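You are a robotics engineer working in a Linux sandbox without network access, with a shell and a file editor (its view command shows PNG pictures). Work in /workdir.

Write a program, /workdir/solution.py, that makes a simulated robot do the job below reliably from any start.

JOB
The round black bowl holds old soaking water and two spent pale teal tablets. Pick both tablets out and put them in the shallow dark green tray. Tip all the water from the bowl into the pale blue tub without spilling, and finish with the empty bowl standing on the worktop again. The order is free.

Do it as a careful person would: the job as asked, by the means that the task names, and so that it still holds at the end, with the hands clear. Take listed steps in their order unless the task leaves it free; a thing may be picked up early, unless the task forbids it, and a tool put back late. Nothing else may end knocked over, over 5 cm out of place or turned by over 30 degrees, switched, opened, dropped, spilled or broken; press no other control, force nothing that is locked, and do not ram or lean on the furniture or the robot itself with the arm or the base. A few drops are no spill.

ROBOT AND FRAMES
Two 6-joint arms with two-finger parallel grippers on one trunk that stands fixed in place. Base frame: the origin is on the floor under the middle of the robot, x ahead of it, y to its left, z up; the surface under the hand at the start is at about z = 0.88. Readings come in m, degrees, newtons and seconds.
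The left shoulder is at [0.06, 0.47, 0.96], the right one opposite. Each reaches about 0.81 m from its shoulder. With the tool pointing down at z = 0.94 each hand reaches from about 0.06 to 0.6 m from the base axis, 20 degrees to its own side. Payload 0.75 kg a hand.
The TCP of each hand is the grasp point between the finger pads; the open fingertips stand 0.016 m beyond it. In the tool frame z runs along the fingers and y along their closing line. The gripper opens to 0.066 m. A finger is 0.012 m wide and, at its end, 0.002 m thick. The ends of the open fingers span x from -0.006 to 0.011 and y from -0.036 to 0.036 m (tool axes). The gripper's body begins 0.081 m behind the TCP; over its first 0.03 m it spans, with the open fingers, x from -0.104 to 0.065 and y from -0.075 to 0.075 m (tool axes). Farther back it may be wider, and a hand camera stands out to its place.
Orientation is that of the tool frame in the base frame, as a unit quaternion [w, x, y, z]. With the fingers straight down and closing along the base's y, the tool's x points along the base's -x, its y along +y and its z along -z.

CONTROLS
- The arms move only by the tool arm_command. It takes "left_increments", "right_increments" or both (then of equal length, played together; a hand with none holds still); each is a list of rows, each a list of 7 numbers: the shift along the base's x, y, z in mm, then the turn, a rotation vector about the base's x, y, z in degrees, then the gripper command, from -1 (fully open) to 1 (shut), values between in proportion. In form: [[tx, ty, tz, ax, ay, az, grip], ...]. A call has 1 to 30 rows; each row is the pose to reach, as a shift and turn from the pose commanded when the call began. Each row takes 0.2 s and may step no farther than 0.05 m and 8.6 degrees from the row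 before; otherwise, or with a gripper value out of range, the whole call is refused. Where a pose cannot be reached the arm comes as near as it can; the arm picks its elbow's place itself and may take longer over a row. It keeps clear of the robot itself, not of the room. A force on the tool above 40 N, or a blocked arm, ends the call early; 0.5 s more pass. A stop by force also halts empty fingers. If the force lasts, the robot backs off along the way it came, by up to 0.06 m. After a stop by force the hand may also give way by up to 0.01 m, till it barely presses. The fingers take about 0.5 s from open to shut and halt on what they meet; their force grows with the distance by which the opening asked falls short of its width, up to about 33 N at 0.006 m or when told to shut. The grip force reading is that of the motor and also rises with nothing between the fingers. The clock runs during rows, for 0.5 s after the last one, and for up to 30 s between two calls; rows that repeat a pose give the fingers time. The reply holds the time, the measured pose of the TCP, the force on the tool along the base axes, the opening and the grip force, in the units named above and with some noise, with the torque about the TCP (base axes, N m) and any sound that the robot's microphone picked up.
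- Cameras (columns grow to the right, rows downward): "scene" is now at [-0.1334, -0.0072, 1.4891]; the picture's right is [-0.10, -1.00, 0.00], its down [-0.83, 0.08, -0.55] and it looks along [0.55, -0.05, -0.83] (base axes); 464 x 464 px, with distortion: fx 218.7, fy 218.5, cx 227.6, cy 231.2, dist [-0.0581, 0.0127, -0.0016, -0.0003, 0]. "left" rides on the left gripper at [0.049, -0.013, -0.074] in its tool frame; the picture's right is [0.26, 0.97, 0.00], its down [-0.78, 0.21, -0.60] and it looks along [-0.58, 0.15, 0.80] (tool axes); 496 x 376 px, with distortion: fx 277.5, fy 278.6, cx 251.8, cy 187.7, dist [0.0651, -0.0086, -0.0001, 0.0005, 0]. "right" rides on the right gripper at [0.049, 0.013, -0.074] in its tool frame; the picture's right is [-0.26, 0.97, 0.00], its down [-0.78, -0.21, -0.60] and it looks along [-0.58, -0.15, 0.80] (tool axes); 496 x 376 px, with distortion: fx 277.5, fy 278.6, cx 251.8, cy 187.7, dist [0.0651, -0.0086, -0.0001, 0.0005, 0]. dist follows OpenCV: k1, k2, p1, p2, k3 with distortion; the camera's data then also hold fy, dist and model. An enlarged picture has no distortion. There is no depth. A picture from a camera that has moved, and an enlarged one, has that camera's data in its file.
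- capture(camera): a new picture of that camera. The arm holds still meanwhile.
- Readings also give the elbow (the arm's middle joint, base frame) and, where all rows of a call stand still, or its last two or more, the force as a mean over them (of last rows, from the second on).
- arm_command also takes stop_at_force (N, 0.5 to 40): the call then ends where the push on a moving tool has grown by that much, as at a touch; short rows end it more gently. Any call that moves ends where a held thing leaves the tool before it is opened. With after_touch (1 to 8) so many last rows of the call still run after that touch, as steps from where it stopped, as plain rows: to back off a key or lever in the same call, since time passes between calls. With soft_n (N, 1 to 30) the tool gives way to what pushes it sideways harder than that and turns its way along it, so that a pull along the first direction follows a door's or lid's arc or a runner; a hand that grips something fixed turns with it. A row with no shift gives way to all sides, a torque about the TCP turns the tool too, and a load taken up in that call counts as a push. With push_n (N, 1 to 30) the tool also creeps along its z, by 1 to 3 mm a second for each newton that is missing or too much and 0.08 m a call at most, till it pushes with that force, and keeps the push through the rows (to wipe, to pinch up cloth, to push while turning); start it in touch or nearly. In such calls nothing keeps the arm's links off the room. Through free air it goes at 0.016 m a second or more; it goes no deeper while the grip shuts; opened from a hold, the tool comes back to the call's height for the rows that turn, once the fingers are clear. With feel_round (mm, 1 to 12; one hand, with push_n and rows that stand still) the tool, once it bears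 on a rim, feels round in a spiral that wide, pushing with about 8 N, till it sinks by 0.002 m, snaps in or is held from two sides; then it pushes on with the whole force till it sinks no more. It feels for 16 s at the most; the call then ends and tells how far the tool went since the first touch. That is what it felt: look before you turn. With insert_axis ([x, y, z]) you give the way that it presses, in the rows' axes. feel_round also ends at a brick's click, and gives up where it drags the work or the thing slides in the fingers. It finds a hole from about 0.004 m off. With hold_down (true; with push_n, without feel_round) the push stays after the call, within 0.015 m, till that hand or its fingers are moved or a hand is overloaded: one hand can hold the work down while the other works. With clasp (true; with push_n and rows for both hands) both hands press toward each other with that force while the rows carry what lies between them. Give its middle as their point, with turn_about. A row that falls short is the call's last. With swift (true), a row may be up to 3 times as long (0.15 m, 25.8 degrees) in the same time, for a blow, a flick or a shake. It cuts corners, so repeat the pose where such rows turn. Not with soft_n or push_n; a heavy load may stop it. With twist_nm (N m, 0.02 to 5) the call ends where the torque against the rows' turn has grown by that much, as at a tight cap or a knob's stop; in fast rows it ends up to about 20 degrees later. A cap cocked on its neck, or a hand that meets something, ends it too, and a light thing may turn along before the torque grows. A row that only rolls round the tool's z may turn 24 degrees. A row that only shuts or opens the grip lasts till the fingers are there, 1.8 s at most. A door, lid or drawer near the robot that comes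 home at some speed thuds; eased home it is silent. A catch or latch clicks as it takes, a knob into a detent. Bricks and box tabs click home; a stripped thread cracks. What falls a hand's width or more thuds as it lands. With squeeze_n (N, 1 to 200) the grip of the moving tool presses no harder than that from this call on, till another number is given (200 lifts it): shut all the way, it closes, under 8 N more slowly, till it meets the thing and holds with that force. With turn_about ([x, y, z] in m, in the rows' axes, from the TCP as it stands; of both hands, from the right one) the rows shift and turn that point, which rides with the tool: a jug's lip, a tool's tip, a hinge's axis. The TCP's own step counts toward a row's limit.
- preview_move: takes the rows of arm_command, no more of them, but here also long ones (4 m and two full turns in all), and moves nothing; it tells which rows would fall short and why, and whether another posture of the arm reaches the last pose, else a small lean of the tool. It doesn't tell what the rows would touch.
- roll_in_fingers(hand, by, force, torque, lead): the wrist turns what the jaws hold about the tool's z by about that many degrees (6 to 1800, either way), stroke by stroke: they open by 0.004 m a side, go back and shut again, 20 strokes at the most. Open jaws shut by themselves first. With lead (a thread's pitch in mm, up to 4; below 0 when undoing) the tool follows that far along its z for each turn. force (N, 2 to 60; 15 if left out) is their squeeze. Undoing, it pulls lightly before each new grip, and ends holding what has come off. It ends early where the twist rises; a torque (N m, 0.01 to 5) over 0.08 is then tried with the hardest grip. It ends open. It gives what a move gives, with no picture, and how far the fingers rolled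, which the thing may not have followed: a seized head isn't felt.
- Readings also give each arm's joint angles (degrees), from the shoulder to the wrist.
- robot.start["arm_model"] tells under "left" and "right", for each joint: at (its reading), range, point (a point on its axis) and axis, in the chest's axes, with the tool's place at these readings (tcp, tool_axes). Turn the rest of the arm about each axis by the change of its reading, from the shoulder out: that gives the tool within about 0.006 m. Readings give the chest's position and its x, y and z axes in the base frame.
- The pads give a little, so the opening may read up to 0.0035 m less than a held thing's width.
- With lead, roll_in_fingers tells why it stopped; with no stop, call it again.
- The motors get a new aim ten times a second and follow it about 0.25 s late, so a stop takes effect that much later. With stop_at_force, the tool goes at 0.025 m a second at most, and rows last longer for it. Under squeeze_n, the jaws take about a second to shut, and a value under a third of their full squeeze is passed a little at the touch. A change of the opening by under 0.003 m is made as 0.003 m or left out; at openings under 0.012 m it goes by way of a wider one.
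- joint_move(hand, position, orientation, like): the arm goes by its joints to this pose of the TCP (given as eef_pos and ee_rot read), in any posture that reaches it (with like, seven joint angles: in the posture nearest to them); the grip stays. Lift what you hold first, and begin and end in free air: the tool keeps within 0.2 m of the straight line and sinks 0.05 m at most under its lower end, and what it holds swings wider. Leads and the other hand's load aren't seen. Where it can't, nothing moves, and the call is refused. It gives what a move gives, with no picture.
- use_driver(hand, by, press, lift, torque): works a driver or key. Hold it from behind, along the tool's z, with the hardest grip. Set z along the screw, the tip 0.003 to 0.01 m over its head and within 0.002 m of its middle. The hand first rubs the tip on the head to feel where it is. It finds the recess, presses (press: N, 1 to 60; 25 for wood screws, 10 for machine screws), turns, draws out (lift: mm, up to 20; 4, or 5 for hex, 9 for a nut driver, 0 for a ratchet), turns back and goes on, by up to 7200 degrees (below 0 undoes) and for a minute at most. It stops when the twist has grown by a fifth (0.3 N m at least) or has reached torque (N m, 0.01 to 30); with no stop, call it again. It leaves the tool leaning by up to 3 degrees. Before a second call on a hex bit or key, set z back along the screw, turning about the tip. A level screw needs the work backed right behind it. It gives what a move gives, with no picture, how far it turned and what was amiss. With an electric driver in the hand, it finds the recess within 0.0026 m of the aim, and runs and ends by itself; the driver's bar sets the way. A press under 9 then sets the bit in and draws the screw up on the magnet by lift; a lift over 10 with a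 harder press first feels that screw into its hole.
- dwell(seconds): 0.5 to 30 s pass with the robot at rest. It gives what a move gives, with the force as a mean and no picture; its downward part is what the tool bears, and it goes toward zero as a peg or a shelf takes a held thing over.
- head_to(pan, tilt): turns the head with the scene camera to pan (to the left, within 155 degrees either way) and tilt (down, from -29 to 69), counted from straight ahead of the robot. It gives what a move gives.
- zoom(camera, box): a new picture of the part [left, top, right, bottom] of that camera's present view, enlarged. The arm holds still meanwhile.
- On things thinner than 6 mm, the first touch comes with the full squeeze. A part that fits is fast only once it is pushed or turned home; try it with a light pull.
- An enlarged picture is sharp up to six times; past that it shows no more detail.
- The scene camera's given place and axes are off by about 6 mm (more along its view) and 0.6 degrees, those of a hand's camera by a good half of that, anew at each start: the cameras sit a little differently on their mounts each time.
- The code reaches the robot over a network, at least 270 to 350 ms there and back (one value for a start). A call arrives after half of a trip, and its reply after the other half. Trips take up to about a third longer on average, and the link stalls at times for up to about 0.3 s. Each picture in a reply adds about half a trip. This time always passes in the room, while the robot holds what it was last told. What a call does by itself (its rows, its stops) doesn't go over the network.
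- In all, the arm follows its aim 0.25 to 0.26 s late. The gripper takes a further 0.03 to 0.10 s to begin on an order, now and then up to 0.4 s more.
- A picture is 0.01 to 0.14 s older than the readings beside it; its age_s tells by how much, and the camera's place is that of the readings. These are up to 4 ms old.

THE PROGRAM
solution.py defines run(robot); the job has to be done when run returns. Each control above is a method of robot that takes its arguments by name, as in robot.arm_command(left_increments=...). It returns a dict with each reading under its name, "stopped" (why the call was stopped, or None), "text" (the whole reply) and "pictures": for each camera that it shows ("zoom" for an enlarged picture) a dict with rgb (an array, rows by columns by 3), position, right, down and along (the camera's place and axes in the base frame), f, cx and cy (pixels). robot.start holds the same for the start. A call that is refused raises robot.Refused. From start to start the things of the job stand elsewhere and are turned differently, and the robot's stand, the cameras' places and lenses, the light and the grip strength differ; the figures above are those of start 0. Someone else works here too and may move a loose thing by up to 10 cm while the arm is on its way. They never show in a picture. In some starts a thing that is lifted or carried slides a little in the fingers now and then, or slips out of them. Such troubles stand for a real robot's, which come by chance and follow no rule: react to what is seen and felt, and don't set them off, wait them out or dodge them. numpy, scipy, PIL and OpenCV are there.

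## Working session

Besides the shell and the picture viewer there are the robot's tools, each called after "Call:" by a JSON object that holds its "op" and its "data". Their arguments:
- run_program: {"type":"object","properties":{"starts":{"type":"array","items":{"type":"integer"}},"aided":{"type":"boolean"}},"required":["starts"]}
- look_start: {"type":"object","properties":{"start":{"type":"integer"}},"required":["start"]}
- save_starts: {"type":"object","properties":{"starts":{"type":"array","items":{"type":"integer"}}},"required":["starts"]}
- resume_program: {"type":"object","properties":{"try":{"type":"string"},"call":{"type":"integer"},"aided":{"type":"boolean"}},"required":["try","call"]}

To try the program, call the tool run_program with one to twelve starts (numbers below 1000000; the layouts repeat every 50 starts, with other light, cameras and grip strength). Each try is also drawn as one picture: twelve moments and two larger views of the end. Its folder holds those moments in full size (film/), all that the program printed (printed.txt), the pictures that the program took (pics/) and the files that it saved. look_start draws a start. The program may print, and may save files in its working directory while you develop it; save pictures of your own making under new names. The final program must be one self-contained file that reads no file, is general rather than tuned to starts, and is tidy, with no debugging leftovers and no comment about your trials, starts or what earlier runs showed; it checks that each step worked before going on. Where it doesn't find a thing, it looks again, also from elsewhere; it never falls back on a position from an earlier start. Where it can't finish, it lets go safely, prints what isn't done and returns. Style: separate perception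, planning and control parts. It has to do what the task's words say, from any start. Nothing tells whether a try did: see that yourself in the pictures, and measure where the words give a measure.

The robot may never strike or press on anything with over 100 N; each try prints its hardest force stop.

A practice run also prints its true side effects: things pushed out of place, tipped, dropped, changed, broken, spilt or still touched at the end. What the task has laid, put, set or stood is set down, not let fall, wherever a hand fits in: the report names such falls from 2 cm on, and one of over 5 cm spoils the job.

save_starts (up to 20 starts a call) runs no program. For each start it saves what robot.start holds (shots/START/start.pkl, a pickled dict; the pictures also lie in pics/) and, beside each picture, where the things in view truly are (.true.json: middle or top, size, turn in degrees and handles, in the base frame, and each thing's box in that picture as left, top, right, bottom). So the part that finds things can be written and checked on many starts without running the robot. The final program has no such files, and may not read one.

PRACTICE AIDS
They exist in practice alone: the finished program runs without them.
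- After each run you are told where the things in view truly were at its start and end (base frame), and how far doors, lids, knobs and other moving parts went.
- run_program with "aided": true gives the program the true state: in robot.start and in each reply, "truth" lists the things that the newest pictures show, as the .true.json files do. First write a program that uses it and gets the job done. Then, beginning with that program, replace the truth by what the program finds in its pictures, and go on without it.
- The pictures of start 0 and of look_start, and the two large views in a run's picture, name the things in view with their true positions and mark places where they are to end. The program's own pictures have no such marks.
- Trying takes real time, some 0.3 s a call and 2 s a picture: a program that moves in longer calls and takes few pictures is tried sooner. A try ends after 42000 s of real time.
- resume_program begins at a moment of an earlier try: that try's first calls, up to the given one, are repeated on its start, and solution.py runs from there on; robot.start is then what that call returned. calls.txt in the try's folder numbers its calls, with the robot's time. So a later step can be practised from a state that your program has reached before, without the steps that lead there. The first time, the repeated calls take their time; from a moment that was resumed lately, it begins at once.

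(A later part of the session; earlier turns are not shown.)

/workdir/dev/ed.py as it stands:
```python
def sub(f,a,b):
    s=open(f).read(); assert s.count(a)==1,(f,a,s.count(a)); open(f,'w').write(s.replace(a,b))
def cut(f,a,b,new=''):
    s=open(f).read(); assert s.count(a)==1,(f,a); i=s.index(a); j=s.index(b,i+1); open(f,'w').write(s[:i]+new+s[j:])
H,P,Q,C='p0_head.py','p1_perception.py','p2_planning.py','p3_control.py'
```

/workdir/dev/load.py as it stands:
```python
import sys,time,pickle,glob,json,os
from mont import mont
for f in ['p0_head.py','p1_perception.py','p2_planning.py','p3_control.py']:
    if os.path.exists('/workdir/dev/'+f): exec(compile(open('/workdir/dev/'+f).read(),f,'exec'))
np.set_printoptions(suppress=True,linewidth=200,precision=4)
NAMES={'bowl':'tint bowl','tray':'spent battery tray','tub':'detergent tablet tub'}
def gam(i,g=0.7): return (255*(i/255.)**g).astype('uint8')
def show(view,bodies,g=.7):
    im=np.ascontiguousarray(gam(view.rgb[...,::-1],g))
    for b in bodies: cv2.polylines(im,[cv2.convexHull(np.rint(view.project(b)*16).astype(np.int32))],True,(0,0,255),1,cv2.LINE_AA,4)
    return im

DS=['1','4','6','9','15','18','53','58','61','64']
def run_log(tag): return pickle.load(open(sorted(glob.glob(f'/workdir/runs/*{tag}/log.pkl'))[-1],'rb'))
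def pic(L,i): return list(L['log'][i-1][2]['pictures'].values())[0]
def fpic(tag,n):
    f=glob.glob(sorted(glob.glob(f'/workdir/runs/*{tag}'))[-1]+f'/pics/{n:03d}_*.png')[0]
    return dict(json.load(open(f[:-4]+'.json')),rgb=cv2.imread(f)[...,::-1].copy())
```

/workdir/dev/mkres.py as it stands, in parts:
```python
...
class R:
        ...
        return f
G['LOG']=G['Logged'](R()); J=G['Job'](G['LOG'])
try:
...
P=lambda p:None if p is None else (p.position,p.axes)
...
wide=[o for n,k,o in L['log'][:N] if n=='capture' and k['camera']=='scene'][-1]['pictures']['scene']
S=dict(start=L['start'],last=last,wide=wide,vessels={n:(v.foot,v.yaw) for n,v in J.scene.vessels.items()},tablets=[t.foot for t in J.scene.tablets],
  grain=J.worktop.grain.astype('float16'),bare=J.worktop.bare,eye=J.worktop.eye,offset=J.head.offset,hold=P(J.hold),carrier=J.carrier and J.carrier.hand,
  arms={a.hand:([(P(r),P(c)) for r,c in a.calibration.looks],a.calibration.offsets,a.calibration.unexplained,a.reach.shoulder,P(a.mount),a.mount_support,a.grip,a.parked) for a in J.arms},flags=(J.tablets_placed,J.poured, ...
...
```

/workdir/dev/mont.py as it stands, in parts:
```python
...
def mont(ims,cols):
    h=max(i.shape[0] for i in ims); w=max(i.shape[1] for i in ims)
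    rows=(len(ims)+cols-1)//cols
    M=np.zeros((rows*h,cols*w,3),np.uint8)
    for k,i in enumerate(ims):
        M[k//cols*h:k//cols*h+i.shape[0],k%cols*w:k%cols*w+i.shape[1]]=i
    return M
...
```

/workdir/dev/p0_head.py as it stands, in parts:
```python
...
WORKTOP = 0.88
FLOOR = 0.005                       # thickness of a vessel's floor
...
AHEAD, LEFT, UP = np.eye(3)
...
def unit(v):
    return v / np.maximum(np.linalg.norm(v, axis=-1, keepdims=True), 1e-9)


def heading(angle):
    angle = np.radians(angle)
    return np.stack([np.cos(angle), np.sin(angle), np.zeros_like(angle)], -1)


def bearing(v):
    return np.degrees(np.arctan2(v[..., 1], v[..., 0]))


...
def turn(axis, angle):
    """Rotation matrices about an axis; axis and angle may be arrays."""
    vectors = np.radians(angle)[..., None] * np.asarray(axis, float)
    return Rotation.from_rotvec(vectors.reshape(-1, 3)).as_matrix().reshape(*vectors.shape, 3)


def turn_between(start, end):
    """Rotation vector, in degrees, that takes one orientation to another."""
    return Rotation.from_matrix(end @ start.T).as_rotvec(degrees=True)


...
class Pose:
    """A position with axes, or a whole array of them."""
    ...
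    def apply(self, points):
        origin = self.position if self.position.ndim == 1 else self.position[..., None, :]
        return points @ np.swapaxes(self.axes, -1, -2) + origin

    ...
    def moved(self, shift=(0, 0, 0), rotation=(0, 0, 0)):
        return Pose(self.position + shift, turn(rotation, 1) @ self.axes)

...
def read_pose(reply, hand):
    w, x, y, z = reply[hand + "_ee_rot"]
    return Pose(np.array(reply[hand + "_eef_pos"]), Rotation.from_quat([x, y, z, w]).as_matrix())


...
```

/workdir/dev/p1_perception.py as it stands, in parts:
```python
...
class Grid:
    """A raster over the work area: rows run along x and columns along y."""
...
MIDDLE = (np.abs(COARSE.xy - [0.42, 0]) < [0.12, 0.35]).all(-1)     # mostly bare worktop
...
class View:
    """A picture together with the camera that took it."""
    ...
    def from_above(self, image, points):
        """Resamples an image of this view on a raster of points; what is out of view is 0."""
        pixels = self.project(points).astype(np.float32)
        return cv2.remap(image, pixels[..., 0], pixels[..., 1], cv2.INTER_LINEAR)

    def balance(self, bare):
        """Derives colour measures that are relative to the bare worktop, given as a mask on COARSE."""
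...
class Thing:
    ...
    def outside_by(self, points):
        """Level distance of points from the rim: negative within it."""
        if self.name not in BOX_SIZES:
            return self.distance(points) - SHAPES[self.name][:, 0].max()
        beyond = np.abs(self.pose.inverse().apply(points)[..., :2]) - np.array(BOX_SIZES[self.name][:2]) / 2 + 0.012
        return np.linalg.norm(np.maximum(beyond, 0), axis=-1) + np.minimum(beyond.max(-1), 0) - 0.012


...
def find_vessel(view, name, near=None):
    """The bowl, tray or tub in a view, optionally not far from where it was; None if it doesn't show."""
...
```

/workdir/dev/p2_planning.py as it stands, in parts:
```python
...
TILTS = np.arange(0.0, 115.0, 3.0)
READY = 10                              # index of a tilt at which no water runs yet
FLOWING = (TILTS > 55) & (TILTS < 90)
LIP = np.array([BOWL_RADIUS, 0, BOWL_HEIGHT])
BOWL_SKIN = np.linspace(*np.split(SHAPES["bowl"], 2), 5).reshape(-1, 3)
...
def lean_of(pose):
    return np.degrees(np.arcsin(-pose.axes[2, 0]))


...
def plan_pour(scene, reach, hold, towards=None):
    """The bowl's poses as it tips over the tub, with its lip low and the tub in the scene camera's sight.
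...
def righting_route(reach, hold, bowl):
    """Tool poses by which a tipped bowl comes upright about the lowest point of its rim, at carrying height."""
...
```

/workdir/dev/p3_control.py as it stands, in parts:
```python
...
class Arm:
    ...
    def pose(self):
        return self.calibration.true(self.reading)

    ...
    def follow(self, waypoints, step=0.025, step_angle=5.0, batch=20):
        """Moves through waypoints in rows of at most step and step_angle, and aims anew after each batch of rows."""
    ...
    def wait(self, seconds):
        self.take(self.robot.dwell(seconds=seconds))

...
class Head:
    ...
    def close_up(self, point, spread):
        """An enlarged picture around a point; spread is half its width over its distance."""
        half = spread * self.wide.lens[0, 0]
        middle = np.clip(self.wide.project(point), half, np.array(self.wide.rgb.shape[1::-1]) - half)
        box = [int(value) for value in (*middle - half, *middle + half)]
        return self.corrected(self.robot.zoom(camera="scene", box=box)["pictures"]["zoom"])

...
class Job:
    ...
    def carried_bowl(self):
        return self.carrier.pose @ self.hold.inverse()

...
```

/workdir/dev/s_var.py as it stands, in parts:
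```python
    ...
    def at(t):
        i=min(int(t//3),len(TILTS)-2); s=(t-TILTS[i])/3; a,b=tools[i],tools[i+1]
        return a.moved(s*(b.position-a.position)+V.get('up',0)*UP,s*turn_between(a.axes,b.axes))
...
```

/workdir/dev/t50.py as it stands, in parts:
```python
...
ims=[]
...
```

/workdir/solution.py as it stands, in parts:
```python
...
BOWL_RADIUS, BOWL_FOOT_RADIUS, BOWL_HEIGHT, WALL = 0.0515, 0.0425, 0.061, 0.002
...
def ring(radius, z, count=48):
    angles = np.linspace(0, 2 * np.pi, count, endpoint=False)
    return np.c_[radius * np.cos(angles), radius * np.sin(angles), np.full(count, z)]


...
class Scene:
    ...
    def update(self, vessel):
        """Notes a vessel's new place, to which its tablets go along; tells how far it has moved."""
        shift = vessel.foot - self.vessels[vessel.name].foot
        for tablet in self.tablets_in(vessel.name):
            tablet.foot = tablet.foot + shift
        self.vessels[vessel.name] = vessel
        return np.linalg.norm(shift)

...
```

View /workdir/dev/v.png

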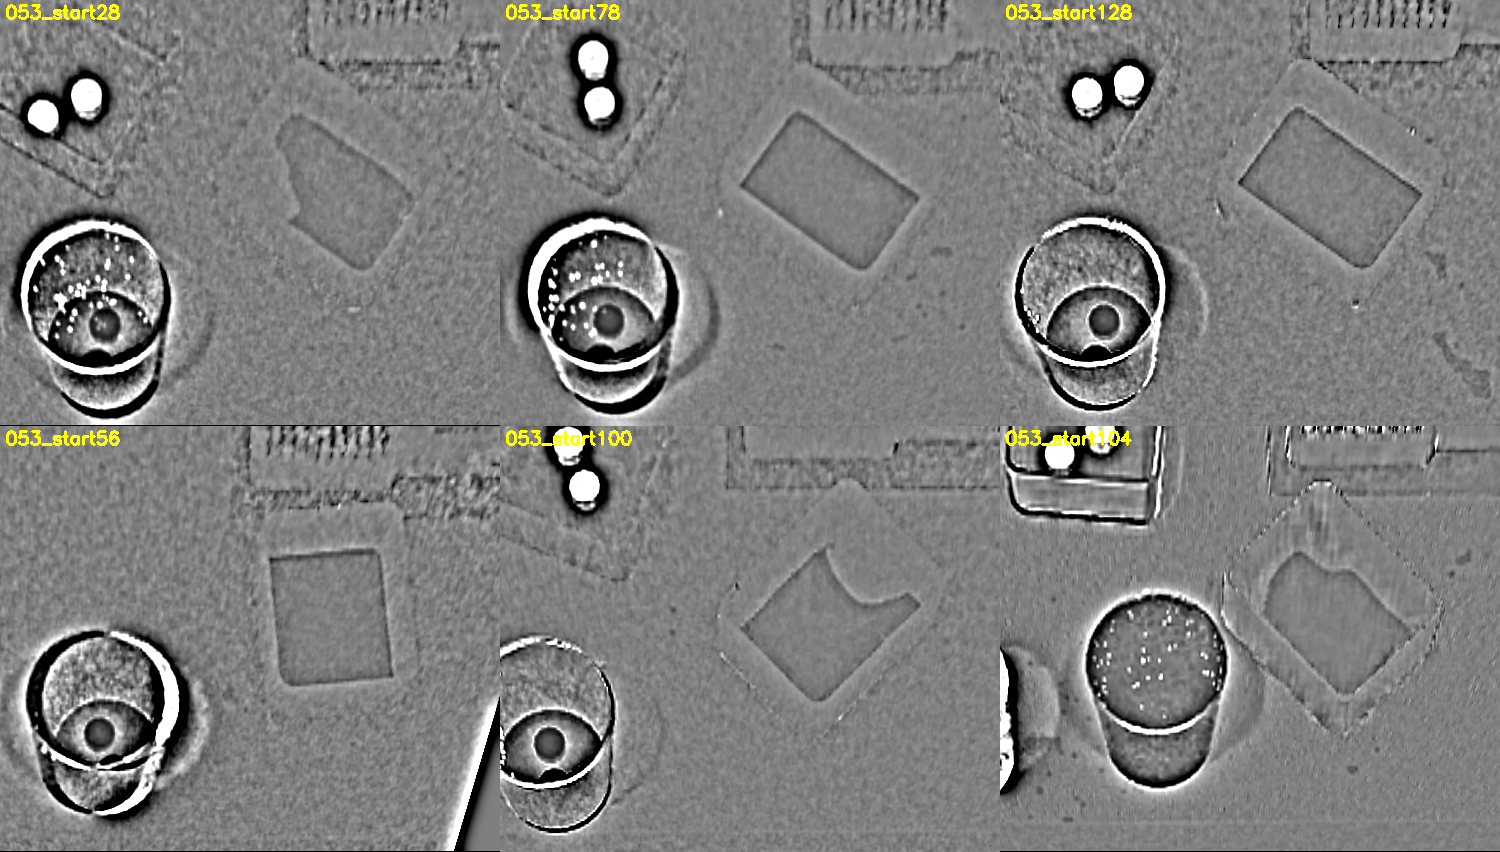

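```bash
cd /workdir/dev; cat t48.py | head -20; python t48.py 053_start128 2>&1 | tail -22; cat s_var.py; cat t50.py; python - <<'E'
from load import *
L=run_log('053_start128'); G=L['log']; Z=[i+1 for i,(n,k,o) in enumerate(G) if n=='zoom' and k['box'][2]-k['box'][0]>150]; print(Z,[i+1 for i,(n,k,o) in enumerate(G) if n=='dwell'])
a=View(pic(L,Z[0])).balance(MIDDLE); c=np.array([.42,-.14]); Gd=Grid(.001,c-[.16,.18],c+[.16,.18]).at(WORKTOP); A=a.from_above(a.brightness,Gd)[::-1,::-1]; ims=[]
for z in Z[-5:-1]:
    b=View(pic(L,z)).balance(MIDDLE); B=b.from_above(b.brightness,Gd)[::-1,::-1]; d=B/(A+.05); d=d-cv2.GaussianBlur(d,(0,0),8)
    ims.append(np.dstack([np.clip(128+d*700,0,255)]*3).astype('uint8')); cv2.putText(ims[-1],str(z),(5,18),0,.6,(0,255,255),2)
cv2.imwrite('v.png',mont(ims,4))
E
```

```text
# true lip path in the tub frame during pours
from load import *
for tag in sys.argv[1:]:
    L=run_log(tag); rows=[]
    for i,(n,k,o) in enumerate(L['log']):
        T={t['name']:t for t in o.get('truth',[])}
        if 'tint bowl' in T and n=='arm_command' and T['tint bowl']['tilt']>45:
            h='right' if 'right_increments' in k else 'left'
            if NAMES['tub'] in T: tub=T[NAMES['tub']]
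            rows.append((i+1,o['clock'],T['tint bowl'],read_pose(o,h),tub))
    top=int(np.argmax([r[2]['tilt'] for r in rows])); rows=rows[:top+1]
    ax=turn_between(rows[0][3].axes,rows[-1][3].axes); d=unit(np.cross(ax,UP)*[1,1,0])
    tub=rows[0][4]; a=heading(np.array(float(tub['yaw']))); a*=np.sign(a@d); F=np.array([a,np.cross(UP,a),UP])
    print(tag,'dir vs tub axis %.0f'%bearing(F@d),'tub size',tub['size'],'heading %.0f'%bearing(d))
    s=''
    for i,t,b,p,tub in rows[::2]:
        th=np.radians(b['tilt']); z=UP*np.cos(th)+d*np.sin(th); x=d*np.cos(th)-UP*np.sin(th)
        lip=np.array(b['centre'])+.030*z+.0515*x-np.r_[tub['centre'][:2],WORKTOP+FLOOR]
        s+=' t%d:%s'%(b['tilt'],(F@lip*1000).round().astype(int))
    print(s)
053_start128 dir vs tub axis 2 tub size [0.14, 0.11, 0.035] heading -124
 t82:[24 -7 44]
def go(J):
    import os
    q='/workdir/dev/queue.txt'; lines=open(q).read().split('\n'); open(q,'w').write('\n'.join(lines[1:])); print(lines[0])
    V=eval('dict(%s)'%lines[0]); arm=J.carrier
    def N(): J.head.close_up(J.scene.vessels['tub'].foot+[-.02,-.03,0],.27)
    bowls=plan_pour(J.scene,arm.reach,J.hold,bearing(J.carried_bowl.axes[:,0])).pose; tools=bowls@J.hold
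    def at(t):
        i=min(int(t//3),len(TILTS)-2); s=(t-TILTS[i])/3; a,b=tools[i],tools[i+1]
        return a.moved(s*(b.position-a.position)+V.get('up',0)*UP,s*turn_between(a.axes,b.axes))
    arm.go(at(33),tolerance=.004,step=.005)
    t0=33
    for t1,rows in V['legs']:
        arm.send([at(t) for t in np.linspace(t0,t1,rows+1)[1:]]+[at(t1)]*(rows<30)); t0=t1
    J.robot.dwell(seconds=V.get('wait',2))
    J.right_bowl(); arm.follow([arm.pose.moved(unit((arm.reach.shoulder+[.3,0,0]-arm.pose.position)*[1,1,0])*.24+[0,0,.04])]); N()
# t50.py BASE RUN... : wet area outside the tub in the last zoom of each run
from load import *
B=run_log(sys.argv[1]); z=[i+1 for i,(n,k,o) in enumerate(B['log']) if n=='zoom']
T={t['name']:t for t in B['start']['truth']}; c=np.array(T[NAMES['tub']]['centre'])
G=Grid(.0008,c[:2]-.18,c[:2]+.18).at(WORKTOP)
top=lambda p:(lambda v:v.from_above(v.brightness,G)[::-1,::-1])(View(p).balance(MIDDLE))
A=top(pic(B,z[2])); A2=top(pic(B,z[4])); A=np.where(cv2.erode(A,np.ones((5,5)))>0,A,A2*np.median((A/(A2+1e-6))[(A>0)&(A2>0)]))
ims=[]
for tag in sys.argv[2:]:
    L=run_log(tag); i=[i+1 for i,(n,k,o) in enumerate(L['log']) if n=='zoom' and 100<k['box'][2]-k['box'][0]<140][-1]
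    d=(top(pic(L,i))+.02)/(A+.02); d=np.clip(d,.7,1.3); d=d-cv2.medianBlur((d*190).astype('uint8'),41)/190
    lab=open(sorted(glob.glob(f'/workdir/runs/*{tag}'))[-1]+'/printed.txt').read().split('\n')[0]
    im=np.dstack([np.clip(128+cv2.GaussianBlur(d,(0,0),.8)*1000,0,255)]*3).astype('uint8'); cv2.putText(im,'%s %s'%(tag[:3],lab),(4,440),0,.5,(0,255,255),1); ims.append(im)
cv2.imwrite('v.png',mont(ims,min(4,len(ims))))
[6, 62, 122, 146, 168, 184, 195, 198, 227, 252] [164, 204]
```

View /workdir/dev/v.png

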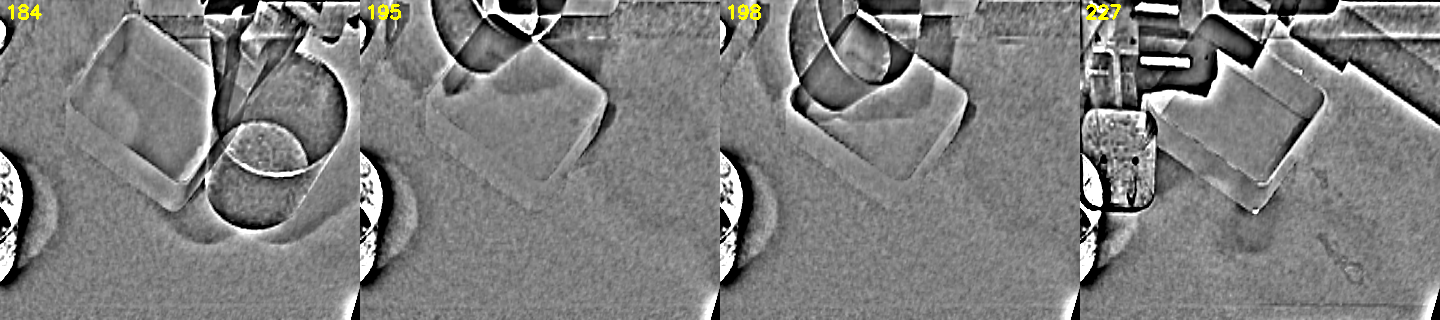

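```bash
cd /workdir/dev; cat > s_r.py <<'E'
def go(J):
    arm=J.carrier
    def N(): J.head.close_up(np.array([.42,-.14,WORKTOP]),.27)
    N(); R=righting_route(arm.reach,J.hold,J.carried_bowl)
    for a,b in ((0,3),(3,6),(6,10)): arm.follow(R[a:b],step=.015,batch=6); N()
E
python mkres.py 053_start128 204 s_r.py
cat > t81.py <<'E'
# t81.py BASE RUN.. : difference pictures (against BASE's first tile) of the last N zooms of each run
from load import *
N=int(os.environ.get('N',1)); B=run_log(sys.argv[1]); z=[i+1 for i,(n,k,o) in enumerate(B['log']) if n=='zoom']
T={t['name']:t for t in B['start']['truth']}; c=np.array(T[NAMES['tub']]['centre'])[:2]-[.03,.02]
G=Grid(.001,c-[.16,.18],c+[.16,.18]).at(WORKTOP)
top=lambda p:(lambda v:v.from_above(v.brightness,G)[::-1,::-1])(View(p).balance(MIDDLE))
A=top(pic(B,z[2])); A2=top(pic(B,z[4])); A=np.where(cv2.erode(A,np.ones((5,5)))>0,A,A2*np.median((A/(A2+1e-6))[(A>0)&(A2>0)])); ims=[]
for tag in sys.argv[2:]:
    L=run_log(tag)
    for i in [i+1 for i,(n,k,o) in enumerate(L['log']) if n=='zoom'][-N:]:
        d=(top(pic(L,i))+.02)/(A+.02); d=np.clip(d,.7,1.3); d=d-cv2.medianBlur((d*190).astype('uint8'),41)/190
        im=np.dstack([np.clip(128+cv2.GaussianBlur(d,(0,0),.8)*1000,0,255)]*3).astype('uint8'); cv2.putText(im,'%s/%d'%(tag[:3],i),(4,312),0,.5,(0,255,255),1); ims.append(im)
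cv2.imwrite('v.png',mont(ims,min(4,len(ims))))
E
```

```text
3269148 right {'bowl': (array([0.32885638, 0.06885786, 0.88      ]), np.float64(-2.9783532773980653e-05)), 'tray': (array([0.52340731, 0.07749006, 0.88      ]), np.float64(59.97189595487103)), 'tub': (array([ 0.44138353, -0.10716777,  0.88      ]), np.float64(54.66521753752967))}
```

Call:
{"op": "resume_program", "data": {"try": "053_start128", "call": 204, "aided": true}}

```text
start 128: the program ran to its end; ended at 367 s after 11 calls; force stops 0; side effects: tint bowl is still touched; picture: runs/054_start128/film.png
truly, at the start (base frame, m): cleaning tablet middle [0.33, 0.071, 0.888], turned 169.0 degrees; spent battery tray middle [0.541, 0.078, 0.895], turned 60.0 degrees; cleaning tablet middle [0.362, 0.065, 0.888], turned 169.0 degrees; tint bowl middle [0.346, 0.068, 0.91], turned 169.0 degrees; detergent tablet tub middle [0.459, -0.108, 0.897], turned 54.0 degrees; heated hair brush middle [0.598, -0.23, 0.901], turned -90.0 degrees; press-on nail holder middle [0.578, 0.23, 0.894], turned -90.0 degrees; heat mat middle [0.598, -0.23, 0.881], turned -90.0 degrees
truly, at the end (base frame, m): cleaning tablet middle [0.55, 0.046, 0.887], turned 108.0 degrees; spent battery tray middle [0.541, 0.078, 0.895], turned 60.0 degrees; cleaning tablet middle [0.541, 0.078, 0.887], turned 153.0 degrees; tint bowl middle [0.34, -0.191, 0.997], turned -69.0 degrees; detergent tablet tub middle [0.459, -0.108, 0.897], turned 54.0 degrees; heated hair brush middle [0.598, -0.23, 0.901], turned -90.0 degrees; heat mat middle [0.598, -0.23, 0.881], turned -90.0 degrees; powder compact lid middle [0.703, -0.02, 0.895], turned to -0.0 degrees (shut 0.0, open 125.0); nail lamp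 start button middle [0.593, 0.365, 0.968], slid to -0.0 (shut 0.0, open 0.003); powder compact middle [0.703, -0.02, 0.885], turned -82.0 degrees; nail polish cap middle [0.596, 0.565, 0.936], turned -63.0 degrees; brush washer start button middle [0.763, -0.125, 0.903], slid to -0.0 (shut 0.0, open 0.003); nail polish cap middle [0.608, 0.61, 0.936], turned -72.0 degrees; comb middle [0.583, -0.5, 0.883], turned -90.0 degrees; nail polish bottle middle [0.596, 0.565, 0.905], turned -63.0 degrees; nail lamp middle [0.623, 0.41, 0.922], turned -90.0 degrees
truly, parts that move: nail lamp start button slides from 0 (shut) to 3 (open) mm: -0 at the start, -0 to -0 on the way, -0 at the end; heated hair brush switch slides from 0 (shut) to 13 (open) mm: -0 at the start, -0 to -0 on the way, -0 at the end; wax warmer dial turns from 0 (shut) to 240 (open) degrees: 0 at the start, 0 to 0 on the way, 0 at the end; powder compact lid turns from 0 (shut) to 125 (open) degrees: -0 at the start, -0 to -0 on the way, -0 at the end; make-up mirror switch slides from 0 (shut) to 13 (open) mm: 0 at the start, 0 to 0 on the way, 0 at the end; brush washer start button slides from 0 (shut) to 3 (open) mm: -0 at the start, -0 to -0 on the way, -0 at the end; make-up mirror head turns from 0 (shut) to 30 (open) degrees: 0 at the start, 0 to 0 on the way, 0 at the end; felt bit turns from 0 (shut) to 360 (open) degrees: -0 at the start, -0 to -0 on the way, -0 at the end
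```

```bash
cd /workdir/dev; N=4 python t81.py 053_start128 054_start128
```

```text
(no output)
```

View /workdir/dev/v.png

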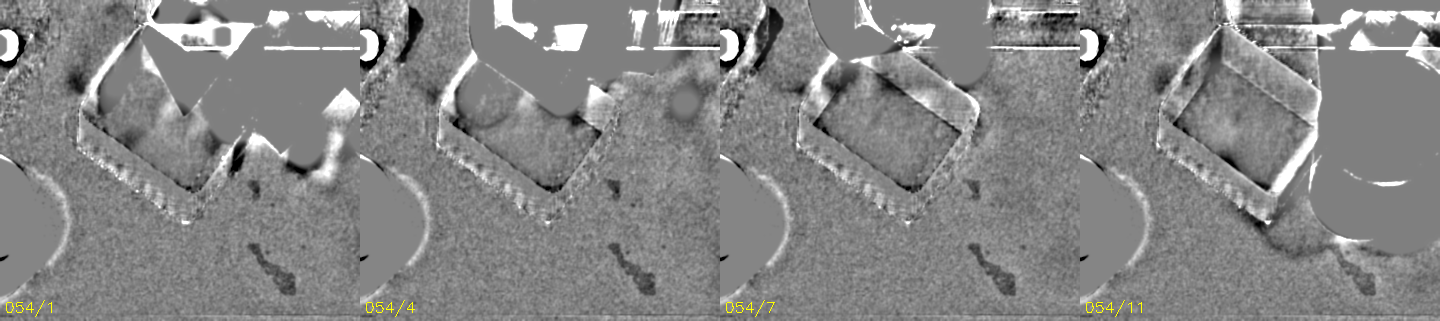

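```bash
cd /workdir/dev; cat > t82.py <<'E'
# t82.py [glob..] : wet marks round the tub for logged aided runs, pour direction to the right
from load import *
ims=[]
for f in sorted(sum([glob.glob(f'/workdir/runs/{g}_*/log.pkl') for g in sys.argv[1:] or ('029','031','033','039','043','053')],[])):
    try: L=pickle.load(open(f,'rb'))
    except Exception: continue
    G=L['log']; tag=f.split('/')[-2].replace('_start','/'); rows=[]
    for i,(n,k,o) in enumerate(G):
        T={t['name']:t for t in o.get('truth',[])}
        if NAMES['tub'] in T: tub=T[NAMES['tub']]
        if 'tint bowl' in T and n=='arm_command' and T['tint bowl']['tilt']>35: rows.append((i,T['tint bowl'],read_pose(o,'right' if 'right_increments' in k else 'left'),tub))
    if len(rows)<3: continue
    rows=rows[:int(np.argmax([r[1]['tilt'] for r in rows]))+1]; d=unit(np.cross(turn_between(rows[0][2].axes,rows[-1][2].axes),UP)*[1,1,0]); tub=rows[-1][3]
    a=heading(np.array(float(tub['yaw']))); a*=np.sign(a@d); F=np.array([a,np.cross(UP,a),UP]); lab=[]
    for i,b,p,_ in rows[-2:]:
        th=np.radians(b['tilt']); lip=np.array(b['centre'])+.030*(UP*np.cos(th)+d*np.sin(th))+.0515*(d*np.cos(th)-UP*np.sin(th))-np.r_[tub['centre'][:2],WORKTOP+FLOOR]
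        lab.append('t%d %d %d %d'%(b['tilt'],*(F@lip*1000)))
    Z=[i+1 for i,(n,k,o) in enumerate(G) if n=='zoom' and k['box'][2]-k['box'][0]>150]; H=[i for i,(n,k,o) in enumerate(G[:rows[0][0]]) if n=='head_to'][-1]
    va,vb=[View(pic(L,z)).balance(MIDDLE) for z in (next(z for z in Z if z>H),Z[-1])]; t=find_vessel(vb,'tub')
    if t is None: continue
    u,w=np.meshgrid(np.arange(-.09,.21,.0012),np.arange(.11,-.11,-.0012)); P=t.foot+u[...,None]*F[0]+w[...,None]*F[1]
    A,B=[v.from_above(v.brightness,P) for v in (va,vb)]; q=np.clip((B+.02)/(A+.02),.7,1.3); q=q-cv2.medianBlur((q*190).astype('uint8'),41)/190
    im=np.dstack([np.clip(128+cv2.GaussianBlur(q,(0,0),.8)*1000,0,255)]*3).astype('uint8')
    cv2.putText(im,'%s dir%.0f'%(tag,bearing(F@d)),(2,12),0,.45,(0,255,255),1); cv2.putText(im,' | '.join(lab),(2,178),0,.42,(0,255,255),1); im[:,0]=im[0]=0; ims.append(im)
print(len(ims)); cv2.imwrite('v.png',mont(ims,min(7,len(ims))))
E
python t82.py
```

```text
32
```

View /workdir/dev/v.png

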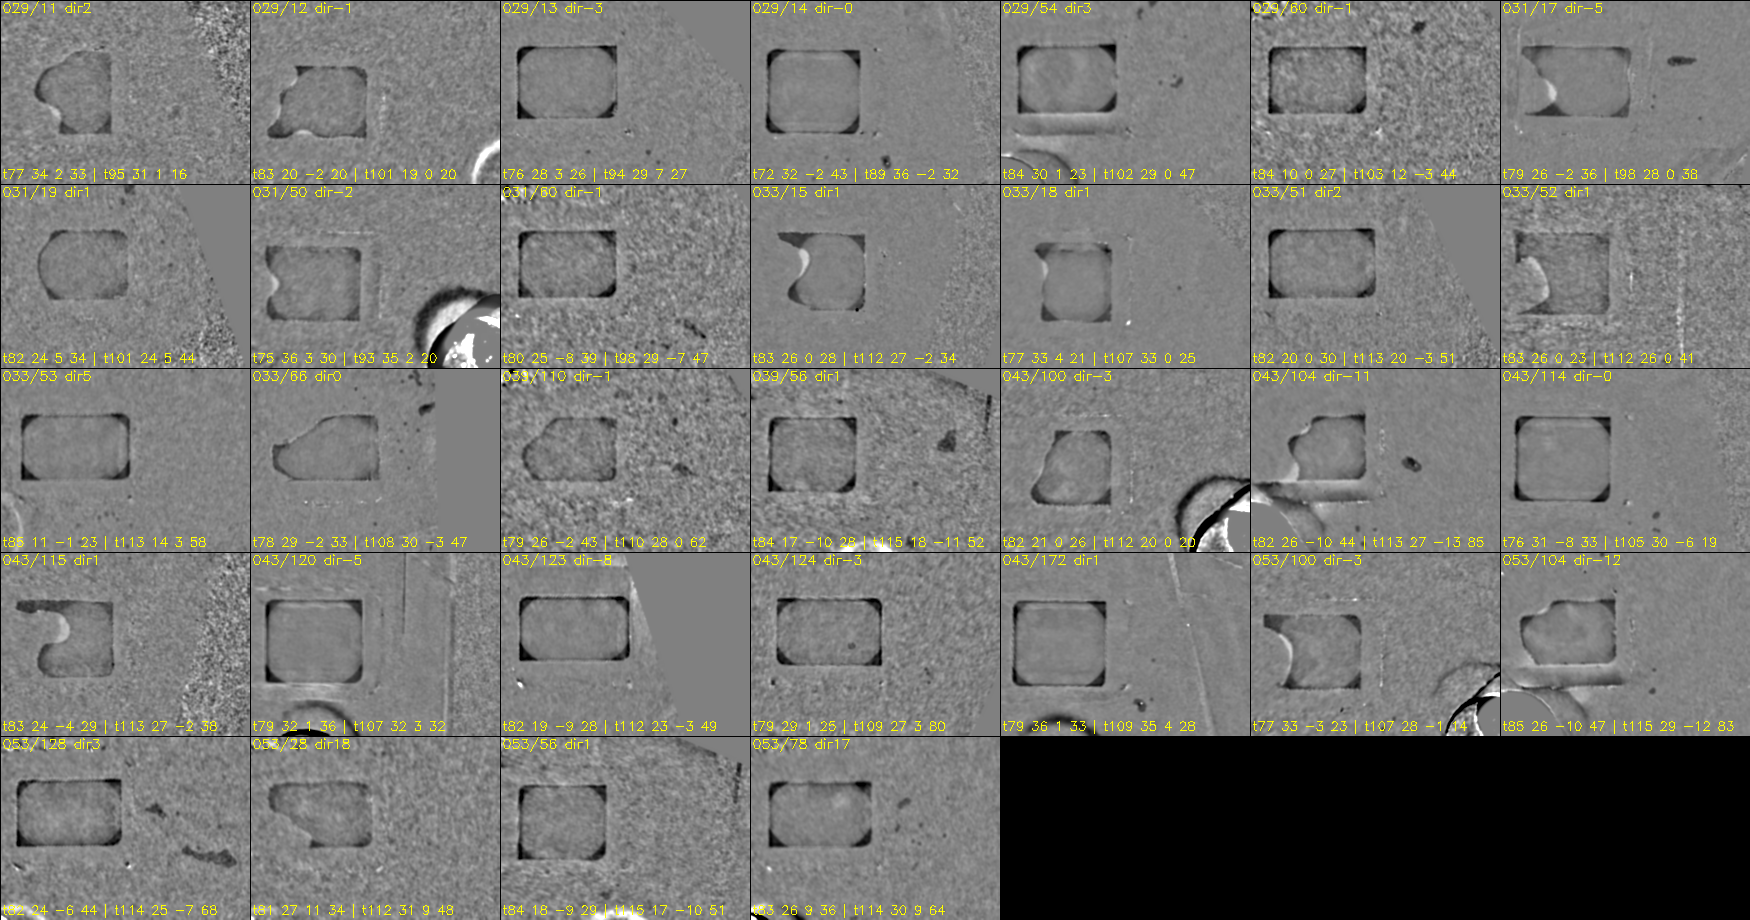

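```bash
cd /workdir/dev; python - <<'E'
from load import *
tub=Thing("tub",np.zeros(3)); axes=turn(LEFT,TILTS)
for s in np.arange(-.008,.033,.004):
    pts=Pose(s*AHEAD-axes@LIP,axes).apply(BOWL_SKIN)
    dip=np.clip(2*(-tub.outside_by(pts)-.012),0,tub.height-FLOOR)*(TILTS>TILTS[READY])[:,None]
    h=np.maximum((tub.height+.012-dip-pts[...,2]).max(-1),tub.height-.01)
    print('%.0f'%(s*1000),((h[14::2]-FLOOR)*1000).round().astype(int),'mean %.0f'%((h[FLOWING].mean()-FLOOR)*1000))
print(TILTS[14::2])
L=run_log('053_start128')
for i in range(195,205):
    n,k,o=L['log'][i-1]; print(i,n,len(k.get('right_increments',[])),[(t['centre'],t['tilt']) for t in o['truth'] if t['name']=='tint bowl'])
E
cat > s_var.py <<'E'
def go(J):
    q='/workdir/dev/queue.txt'; lines=open(q).read().split('\n'); open(q,'w').write('\n'.join(lines[1:])); print(lines[0])
    V=eval('dict(%s)'%lines[0]); arm=J.carrier
    bowls=plan_pour(J.scene,arm.reach,J.hold,bearing(J.carried_bowl.axes[:,0])).pose; d=unit(bowls.axes[30,:,2]*[1,1,0])
    tools=(bowls@J.hold).moved(-d*V.get('back',0)/1000+UP*V.get('up',0)/1000); print('off %.3f %.0f'%(np.linalg.norm(tools.position[READY+1]-arm.pose.position),np.linalg.norm(turn_between(tools.axes[READY+1],arm.pose.axes))))
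    arm.go(tools[READY+1],tolerance=.004,step=.005)
    arm.follow(tools[READY+2:READY+5],step_angle=3.5,batch=1)
    for a,b,c,n in V.get('legs',[(16,39,2,7)]): arm.follow(tools[a:b:c],step_angle=6.5,batch=n)
    arm.wait(3); arm.follow(righting_route(arm.reach,J.hold,J.carried_bowl)[:6],step=.015,batch=6); J.head.close_up(J.scene.vessels['tub'].foot-[.02,.03,0],.27)
E
python mkres.py 053_start128 198 s_var.py | cut -c1-30
printf 'up=1\nup=-1\nback=18\nback=18,up=1\nlegs=[(16,19,2,7),(19,29,1,10),(30,39,2,7)]\nup=1,legs=[(16,19,2,7),(19,29,1,10),(30,39,2,7)]\n' > queue.txt
```

```text
-8 [79 76 71 65 59 52 46 39 33 27 21 20 20] mean 52
-4 [75 73 71 65 59 52 46 39 33 27 21 20 20] mean 52
0 [70 68 66 63 59 52 46 39 33 27 20 20 20] mean 52
4 [67 64 60 57 53 50 45 39 31 22 20 20 20] mean 48
8 [64 59 54 50 45 42 37 31 23 20 20 20 20] mean 41
12 [60 54 49 42 37 34 29 23 20 20 20 20 20] mean 33
16 [57 50 43 36 29 26 21 20 20 20 20 20 20] mean 27
20 [56 49 42 35 29 22 20 20 20 20 20 20 20] mean 26
24 [56 49 42 35 29 22 20 20 20 20 20 20 20] mean 26
28 [56 49 42 35 29 22 20 20 20 20 20 20 20] mean 26
32 [56 49 42 35 29 22 20 20 20 20 20 20 20] mean 26
[ 42.  48.  54.  60.  66.  72.  78.  84.  90.  96. 102. 108. 114.]
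195 zoom 0 [([0.478, -0.076, 0.992], 28)]
196 arm_command 8 [([0.478, -0.075, 0.938], 29)]
197 arm_command 6 [([0.477, -0.076, 0.96], 31)]
198 zoom 0 [([0.477, -0.076, 0.96], 31)]
199 arm_command 2 [([0.475, -0.076, 0.959], 33)]
200 arm_command 2 [([0.476, -0.077, 0.96], 37)]
201 arm_command 2 [([0.476, -0.076, 0.958], 40)]
202 arm_command 8 [([0.46, -0.093, 0.976], 82)]
203 arm_command 6 [([0.441, -0.119, 1.013], 114)]
204 dwell 0 [([0.44, -0.12, 1.012], 113)]
3269805 right {'bowl': (array(
```

```bash
cd /workdir/dev; cat > t83.py <<'E'
# per pour: commanded minus reached TCP (mm) in the two sweep calls, and lip height
from load import *
for f in sorted(sum([glob.glob(f'/workdir/runs/{g}_*/log.pkl') for g in sys.argv[1:] or ('039','043','053')],[])):
    try: L=pickle.load(open(f,'rb'))
    except Exception: continue
    G=L['log']; D=[i for i,(n,k,o) in enumerate(G) if n=='dwell' and k['seconds']==3]
    if not D: continue
    s=f.split('/')[-2]
    for i in (D[-1]-2,D[-1]-1):
        n,k,o=G[i]; h='right' if 'right_increments' in k else 'left'; b=[t for t in o['truth'] if t['name']=='tint bowl'][0]; th=np.radians(b['tilt'])
        miss=(np.array(o[h+'_eef_pos'])-G[i-1][2][h+'_eef_pos'])*1000-k[h+'_increments'][-1][:3]
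        s+=' | t%d lip %.0f tcp miss %s'%(b['tilt'],(b['centre'][2]+.03*np.cos(th)-.0515*np.sin(th)-.885)*1000,miss.round().astype(int))
    print(s,'lean %.0f'%lean_of(read_pose(G[[i for i,(n,k,o) in enumerate(G) if n=='dwell' and k['seconds']>9][-1]][2],h)))
E
python t83.py
```

```text
039_start110 | t79 lip 43 tcp miss [0 1 8] | t110 lip 62 tcp miss [ 0 -2 20] lean -31
039_start56 | t84 lip 29 tcp miss [0 1 7] | t115 lip 53 tcp miss [-1 -1 17] lean 2
043_start100 | t82 lip 26 tcp miss [-1 -2  9] | t112 lip 20 tcp miss [ 0  0 -3] lean 29
043_start104 | t82 lip 44 tcp miss [ 0  0 11] | t113 lip 86 tcp miss [ 0  0 18] lean -12
043_start114 | t76 lip 33 tcp miss [-1  0 13] | t105 lip 19 tcp miss [0 0 0] lean 28
043_start115 | t83 lip 30 tcp miss [0 2 4] | t113 lip 39 tcp miss [ 0 -1 12] lean -20
043_start120 | t79 lip 36 tcp miss [ 0 -1 14] | t107 lip 33 tcp miss [1 1 0] lean -12
043_start123 | t82 lip 28 tcp miss [0 3 4] | t112 lip 49 tcp miss [ 0 -1 12] lean -16
043_start124 | t79 lip 25 tcp miss [1 0 4] | t109 lip 81 tcp miss [1 1 3] lean 31
043_start172 | t79 lip 33 tcp miss [ 0  1 10] | t109 lip 29 tcp miss [ 0 -2  9] lean -20
053_start100 | t77 lip 24 tcp miss [-1  0  4] | t107 lip 15 tcp miss [ 0 -3 -3] lean 28
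053_start104 | t85 lip 47 tcp miss [ 1  0 12] | t115 lip 84 tcp miss [ 1  0 16] lean -11
053_start128 | t82 lip 44 tcp miss [ 1  2 11] | t114 lip 69 tcp miss [-2 -2 20] lean -13
053_start28 | t81 lip 35 tcp miss [0 1 8] | t112 lip 48 tcp miss [-1 -2 20] lean -22
053_start56 | t84 lip 30 tcp miss [0 1 8] | t115 lip 52 tcp miss [-1 -2 15] lean 2
053_start78 | t83 lip 37 tcp miss [0 0 6] | t114 lip 65 tcp miss [-1 -1 21] lean -13
```

```bash
cd /workdir/dev; printf 'up=1\nup=-1\nup=-10\nup=-9\nback=14\nback=15\nlegs=[(16,17,2,7),(18,29,1,11),(30,39,2,7)]\nup=1,legs=[(16,17,2,7),(18,29,1,11),(30,39,2,7)]\n' > queue.txt
```

```text
(no output)
```

Call:
{"op": "resume_program", "data": {"try": "053_start128", "call": 198}}

```text
start 128: the program ran to its end; ended at 363 s after 12 calls; force stops 0; side effects: tint bowl tipped; tint bowl is still touched; picture: runs/055_start128/film.png
truly, at the start (base frame, m): cleaning tablet middle [0.33, 0.071, 0.888], turned 169.0 degrees; spent battery tray middle [0.541, 0.078, 0.895], turned 60.0 degrees; cleaning tablet middle [0.362, 0.065, 0.888], turned 169.0 degrees; tint bowl middle [0.346, 0.068, 0.91], turned 169.0 degrees; detergent tablet tub middle [0.459, -0.108, 0.897], turned 54.0 degrees; heated hair brush middle [0.598, -0.23, 0.901], turned -90.0 degrees; press-on nail holder middle [0.578, 0.23, 0.894], turned -90.0 degrees; heat mat middle [0.598, -0.23, 0.881], turned -90.0 degrees
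truly, at the end (base frame, m): cleaning tablet middle [0.55, 0.046, 0.887], turned 108.0 degrees; spent battery tray middle [0.541, 0.078, 0.895], turned 60.0 degrees; cleaning tablet middle [0.541, 0.078, 0.887], turned 153.0 degrees; tint bowl middle [0.462, -0.081, 1.011], turned -3.0 degrees; detergent tablet tub middle [0.459, -0.108, 0.897], turned 54.0 degrees; heated hair brush middle [0.598, -0.23, 0.901], turned -90.0 degrees; heat mat middle [0.598, -0.23, 0.881], turned -90.0 degrees; powder compact lid middle [0.703, -0.02, 0.895], turned to -0.0 degrees (shut 0.0, open 125.0); powder compact middle [0.703, -0.02, 0.885], turned -82.0 degrees; heated hair brush switch middle [0.598, -0.321, 0.916], slid to -0.0 (shut 0.0, open 0.013); press-on nail holder middle [0.578, 0.23, 0.894], turned -90.0 degrees; brush washer start button middle [0.763, -0.125, 0.903], slid to -0.0 (shut 0.0, open 0.003); felt bit middle [0.698, -0.26, 0.893], turned to -0.0 degrees (shut 0.0, open 360.0); press-on nail holder middle [0.633, 0.23, 0.894], turned -90.0 degrees; nail lamp start button middle [0.593, 0.365, 0.968], slid to -0.0 (shut 0.0, open 0.003); nail polish cap middle [0.596, 0.565, 0.936], turned -63.0 degrees
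truly, parts that move: nail lamp start button slides from 0 (shut) to 3 (open) mm: -0 at the start, -0 to -0 on the way, -0 at the end; heated hair brush switch slides from 0 (shut) to 13 (open) mm: -0 at the start, -0 to -0 on the way, -0 at the end; wax warmer dial turns from 0 (shut) to 240 (open) degrees: 0 at the start, 0 to 0 on the way, 0 at the end; powder compact lid turns from 0 (shut) to 125 (open) degrees: -0 at the start, -0 to -0 on the way, -0 at the end; make-up mirror switch slides from 0 (shut) to 13 (open) mm: 0 at the start, 0 to 0 on the way, 0 at the end; brush washer start button slides from 0 (shut) to 3 (open) mm: -0 at the start, -0 to -0 on the way, -0 at the end; make-up mirror head turns from 0 (shut) to 30 (open) degrees: 0 at the start, 0 to 0 on the way, 0 at the end; felt bit turns from 0 (shut) to 360 (open) degrees: -0 at the start, -0 to -0 on the way, -0 at the end
up=1
off 0.063 73
```

```bash
cd /workdir/dev; python - <<'E'
from ed import *
sub('mkres.py',"G['LOG']=G['Logged'](R())","_pp=G['plan_pour']; POUR=[None]\ndef pp(*a): r=_pp(*a); POUR[0]=r.pose; return r\nG['plan_pour']=pp\nG['LOG']=G['Logged'](R())")
sub('mkres.py',"S=dict(start","S=dict(pour=P(POUR[0]),start")
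sub('s_var.py',"plan_pour(J.scene,arm.reach,J.hold,bearing(J.carried_bowl.axes[:,0])).pose","Pose(*S['pour'])")
E
python mkres.py 053_start128 198 s_var.py | cut -c1-20; sed -i '1i up=1' queue.txt; python - <<'E'
import sys,types; m=types.ModuleType('x'); sys.modules['x']=m; exec(open('/workdir/solution.py').read(),m.__dict__); globals().update(m.__dict__)
b=Pose(*S['pour']); print(((b.apply(ring(BOWL_RADIUS,BOWL_HEIGHT))[...,2].min(-1)-.885)*1000).round()[14::2])
E
```

```text
3273163 right {'bowl
[56. 49. 42. 35. 29. 22. 24. 30. 30. 28. 27. 35. 48.]
```

Call:
{"op": "resume_program", "data": {"try": "053_start128", "call": 198}}

```text
start 128: the program ran to its end; ended at 358 s after 11 calls; force stops 0; side effects: tint bowl tipped; tint bowl is still touched; picture: runs/056_start128/film.png
truly, at the start (base frame, m): cleaning tablet middle [0.33, 0.071, 0.888], turned 169.0 degrees; spent battery tray middle [0.541, 0.078, 0.895], turned 60.0 degrees; cleaning tablet middle [0.362, 0.065, 0.888], turned 169.0 degrees; tint bowl middle [0.346, 0.068, 0.91], turned 169.0 degrees; detergent tablet tub middle [0.459, -0.108, 0.897], turned 54.0 degrees; heated hair brush middle [0.598, -0.23, 0.901], turned -90.0 degrees; press-on nail holder middle [0.578, 0.23, 0.894], turned -90.0 degrees; heat mat middle [0.598, -0.23, 0.881], turned -90.0 degrees
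truly, at the end (base frame, m): cleaning tablet middle [0.55, 0.046, 0.887], turned 108.0 degrees; spent battery tray middle [0.541, 0.078, 0.895], turned 60.0 degrees; cleaning tablet middle [0.541, 0.078, 0.887], turned 153.0 degrees; tint bowl middle [0.478, -0.077, 1.012], turned -61.0 degrees; detergent tablet tub middle [0.459, -0.108, 0.897], turned 54.0 degrees; heated hair brush middle [0.598, -0.23, 0.901], turned -90.0 degrees; heat mat middle [0.598, -0.23, 0.881], turned -90.0 degrees; powder compact lid middle [0.703, -0.02, 0.895], turned to -0.0 degrees (shut 0.0, open 125.0); powder compact middle [0.703, -0.02, 0.885], turned -82.0 degrees; brush washer start button middle [0.763, -0.125, 0.903], slid to -0.0 (shut 0.0, open 0.003); heated hair brush switch middle [0.598, -0.321, 0.916], slid to -0.0 (shut 0.0, open 0.013); felt bit middle [0.698, -0.26, 0.893], turned to -0.0 degrees (shut 0.0, open 360.0); press-on nail holder middle [0.578, 0.23, 0.894], turned -90.0 degrees; scrub disc middle [0.828, -0.14, 0.932], turned to -0.0 degrees (shut 0.0, open 360.0); press-on nail holder middle [0.633, 0.23, 0.894], turned -90.0 degrees; brush washer middle [0.825, -0.14, 0.945], turned -90.0 degrees
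truly, parts that move: powder compact lid turns from 0 (shut) to 125 (open) degrees: -0 at the start, -0 to -0 on the way, -0 at the end; heated hair brush switch slides from 0 (shut) to 13 (open) mm: -0 at the start, -0 to -0 on the way, -0 at the end; felt bit turns from 0 (shut) to 360 (open) degrees: -0 at the start, -0 to -0 on the way, -0 at the end; scrub disc turns from 0 (shut) to 360 (open) degrees: -0 at the start, -0 to -0 on the way, -0 at the end; make-up mirror switch slides from 0 (shut) to 13 (open) mm: 0 at the start, 0 to 0 on the way, 0 at the end; nail lamp start button slides from 0 (shut) to 3 (open) mm: -0 at the start, -0 to -0 on the way, -0 at the end; brush washer start button slides from 0 (shut) to 3 (open) mm: -0 at the start, -0 to -0 on the way, -0 at the end
up=1
off 0.001 0
```

Call:
{"op": "resume_program", "data": {"try": "053_start128", "call": 198}}

```text
start 128: the program ran to its end; ended at 358 s after 11 calls; force stops 0; side effects: tint bowl tipped; tint bowl is still touched; picture: runs/057_start128/film.png
truly, at the start (base frame, m): cleaning tablet middle [0.33, 0.071, 0.888], turned 169.0 degrees; spent battery tray middle [0.541, 0.078, 0.895], turned 60.0 degrees; cleaning tablet middle [0.362, 0.065, 0.888], turned 169.0 degrees; tint bowl middle [0.346, 0.068, 0.91], turned 169.0 degrees; detergent tablet tub middle [0.459, -0.108, 0.897], turned 54.0 degrees; heated hair brush middle [0.598, -0.23, 0.901], turned -90.0 degrees; press-on nail holder middle [0.578, 0.23, 0.894], turned -90.0 degrees; heat mat middle [0.598, -0.23, 0.881], turned -90.0 degrees
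truly, at the end (base frame, m): cleaning tablet middle [0.55, 0.046, 0.887], turned 108.0 degrees; spent battery tray middle [0.541, 0.078, 0.895], turned 60.0 degrees; cleaning tablet middle [0.541, 0.078, 0.887], turned 153.0 degrees; tint bowl middle [0.477, -0.076, 1.012], turned -61.0 degrees; detergent tablet tub middle [0.459, -0.108, 0.897], turned 54.0 degrees; heated hair brush middle [0.598, -0.23, 0.901], turned -90.0 degrees; heat mat middle [0.598, -0.23, 0.881], turned -90.0 degrees; powder compact lid middle [0.703, -0.02, 0.895], turned to -0.0 degrees (shut 0.0, open 125.0); powder compact middle [0.703, -0.02, 0.885], turned -82.0 degrees; brush washer start button middle [0.763, -0.125, 0.903], slid to -0.0 (shut 0.0, open 0.003); heated hair brush switch middle [0.598, -0.321, 0.916], slid to -0.0 (shut 0.0, open 0.013); felt bit middle [0.698, -0.26, 0.893], turned to -0.0 degrees (shut 0.0, open 360.0); press-on nail holder middle [0.578, 0.23, 0.894], turned -90.0 degrees; scrub disc middle [0.828, -0.14, 0.932], turned to -0.0 degrees (shut 0.0, open 360.0); press-on nail holder middle [0.633, 0.23, 0.894], turned -90.0 degrees; brush washer middle [0.825, -0.14, 0.945], turned -90.0 degrees
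truly, parts that move: powder compact lid turns from 0 (shut) to 125 (open) degrees: -0 at the start, -0 to -0 on the way, -0 at the end; heated hair brush switch slides from 0 (shut) to 13 (open) mm: -0 at the start, -0 to -0 on the way, -0 at the end; felt bit turns from 0 (shut) to 360 (open) degrees: -0 at the start, -0 to -0 on the way, -0 at the end; scrub disc turns from 0 (shut) to 360 (open) degrees: -0 at the start, -0 to -0 on the way, -0 at the end; make-up mirror switch slides from 0 (shut) to 13 (open) mm: 0 at the start, 0 to 0 on the way, 0 at the end; nail lamp start button slides from 0 (shut) to 3 (open) mm: -0 at the start, -0 to -0 on the way, -0 at the end; brush washer start button slides from 0 (shut) to 3 (open) mm: -0 at the start, -0 to -0 on the way, -0 at the end
up=-1
off 0.001 0
```

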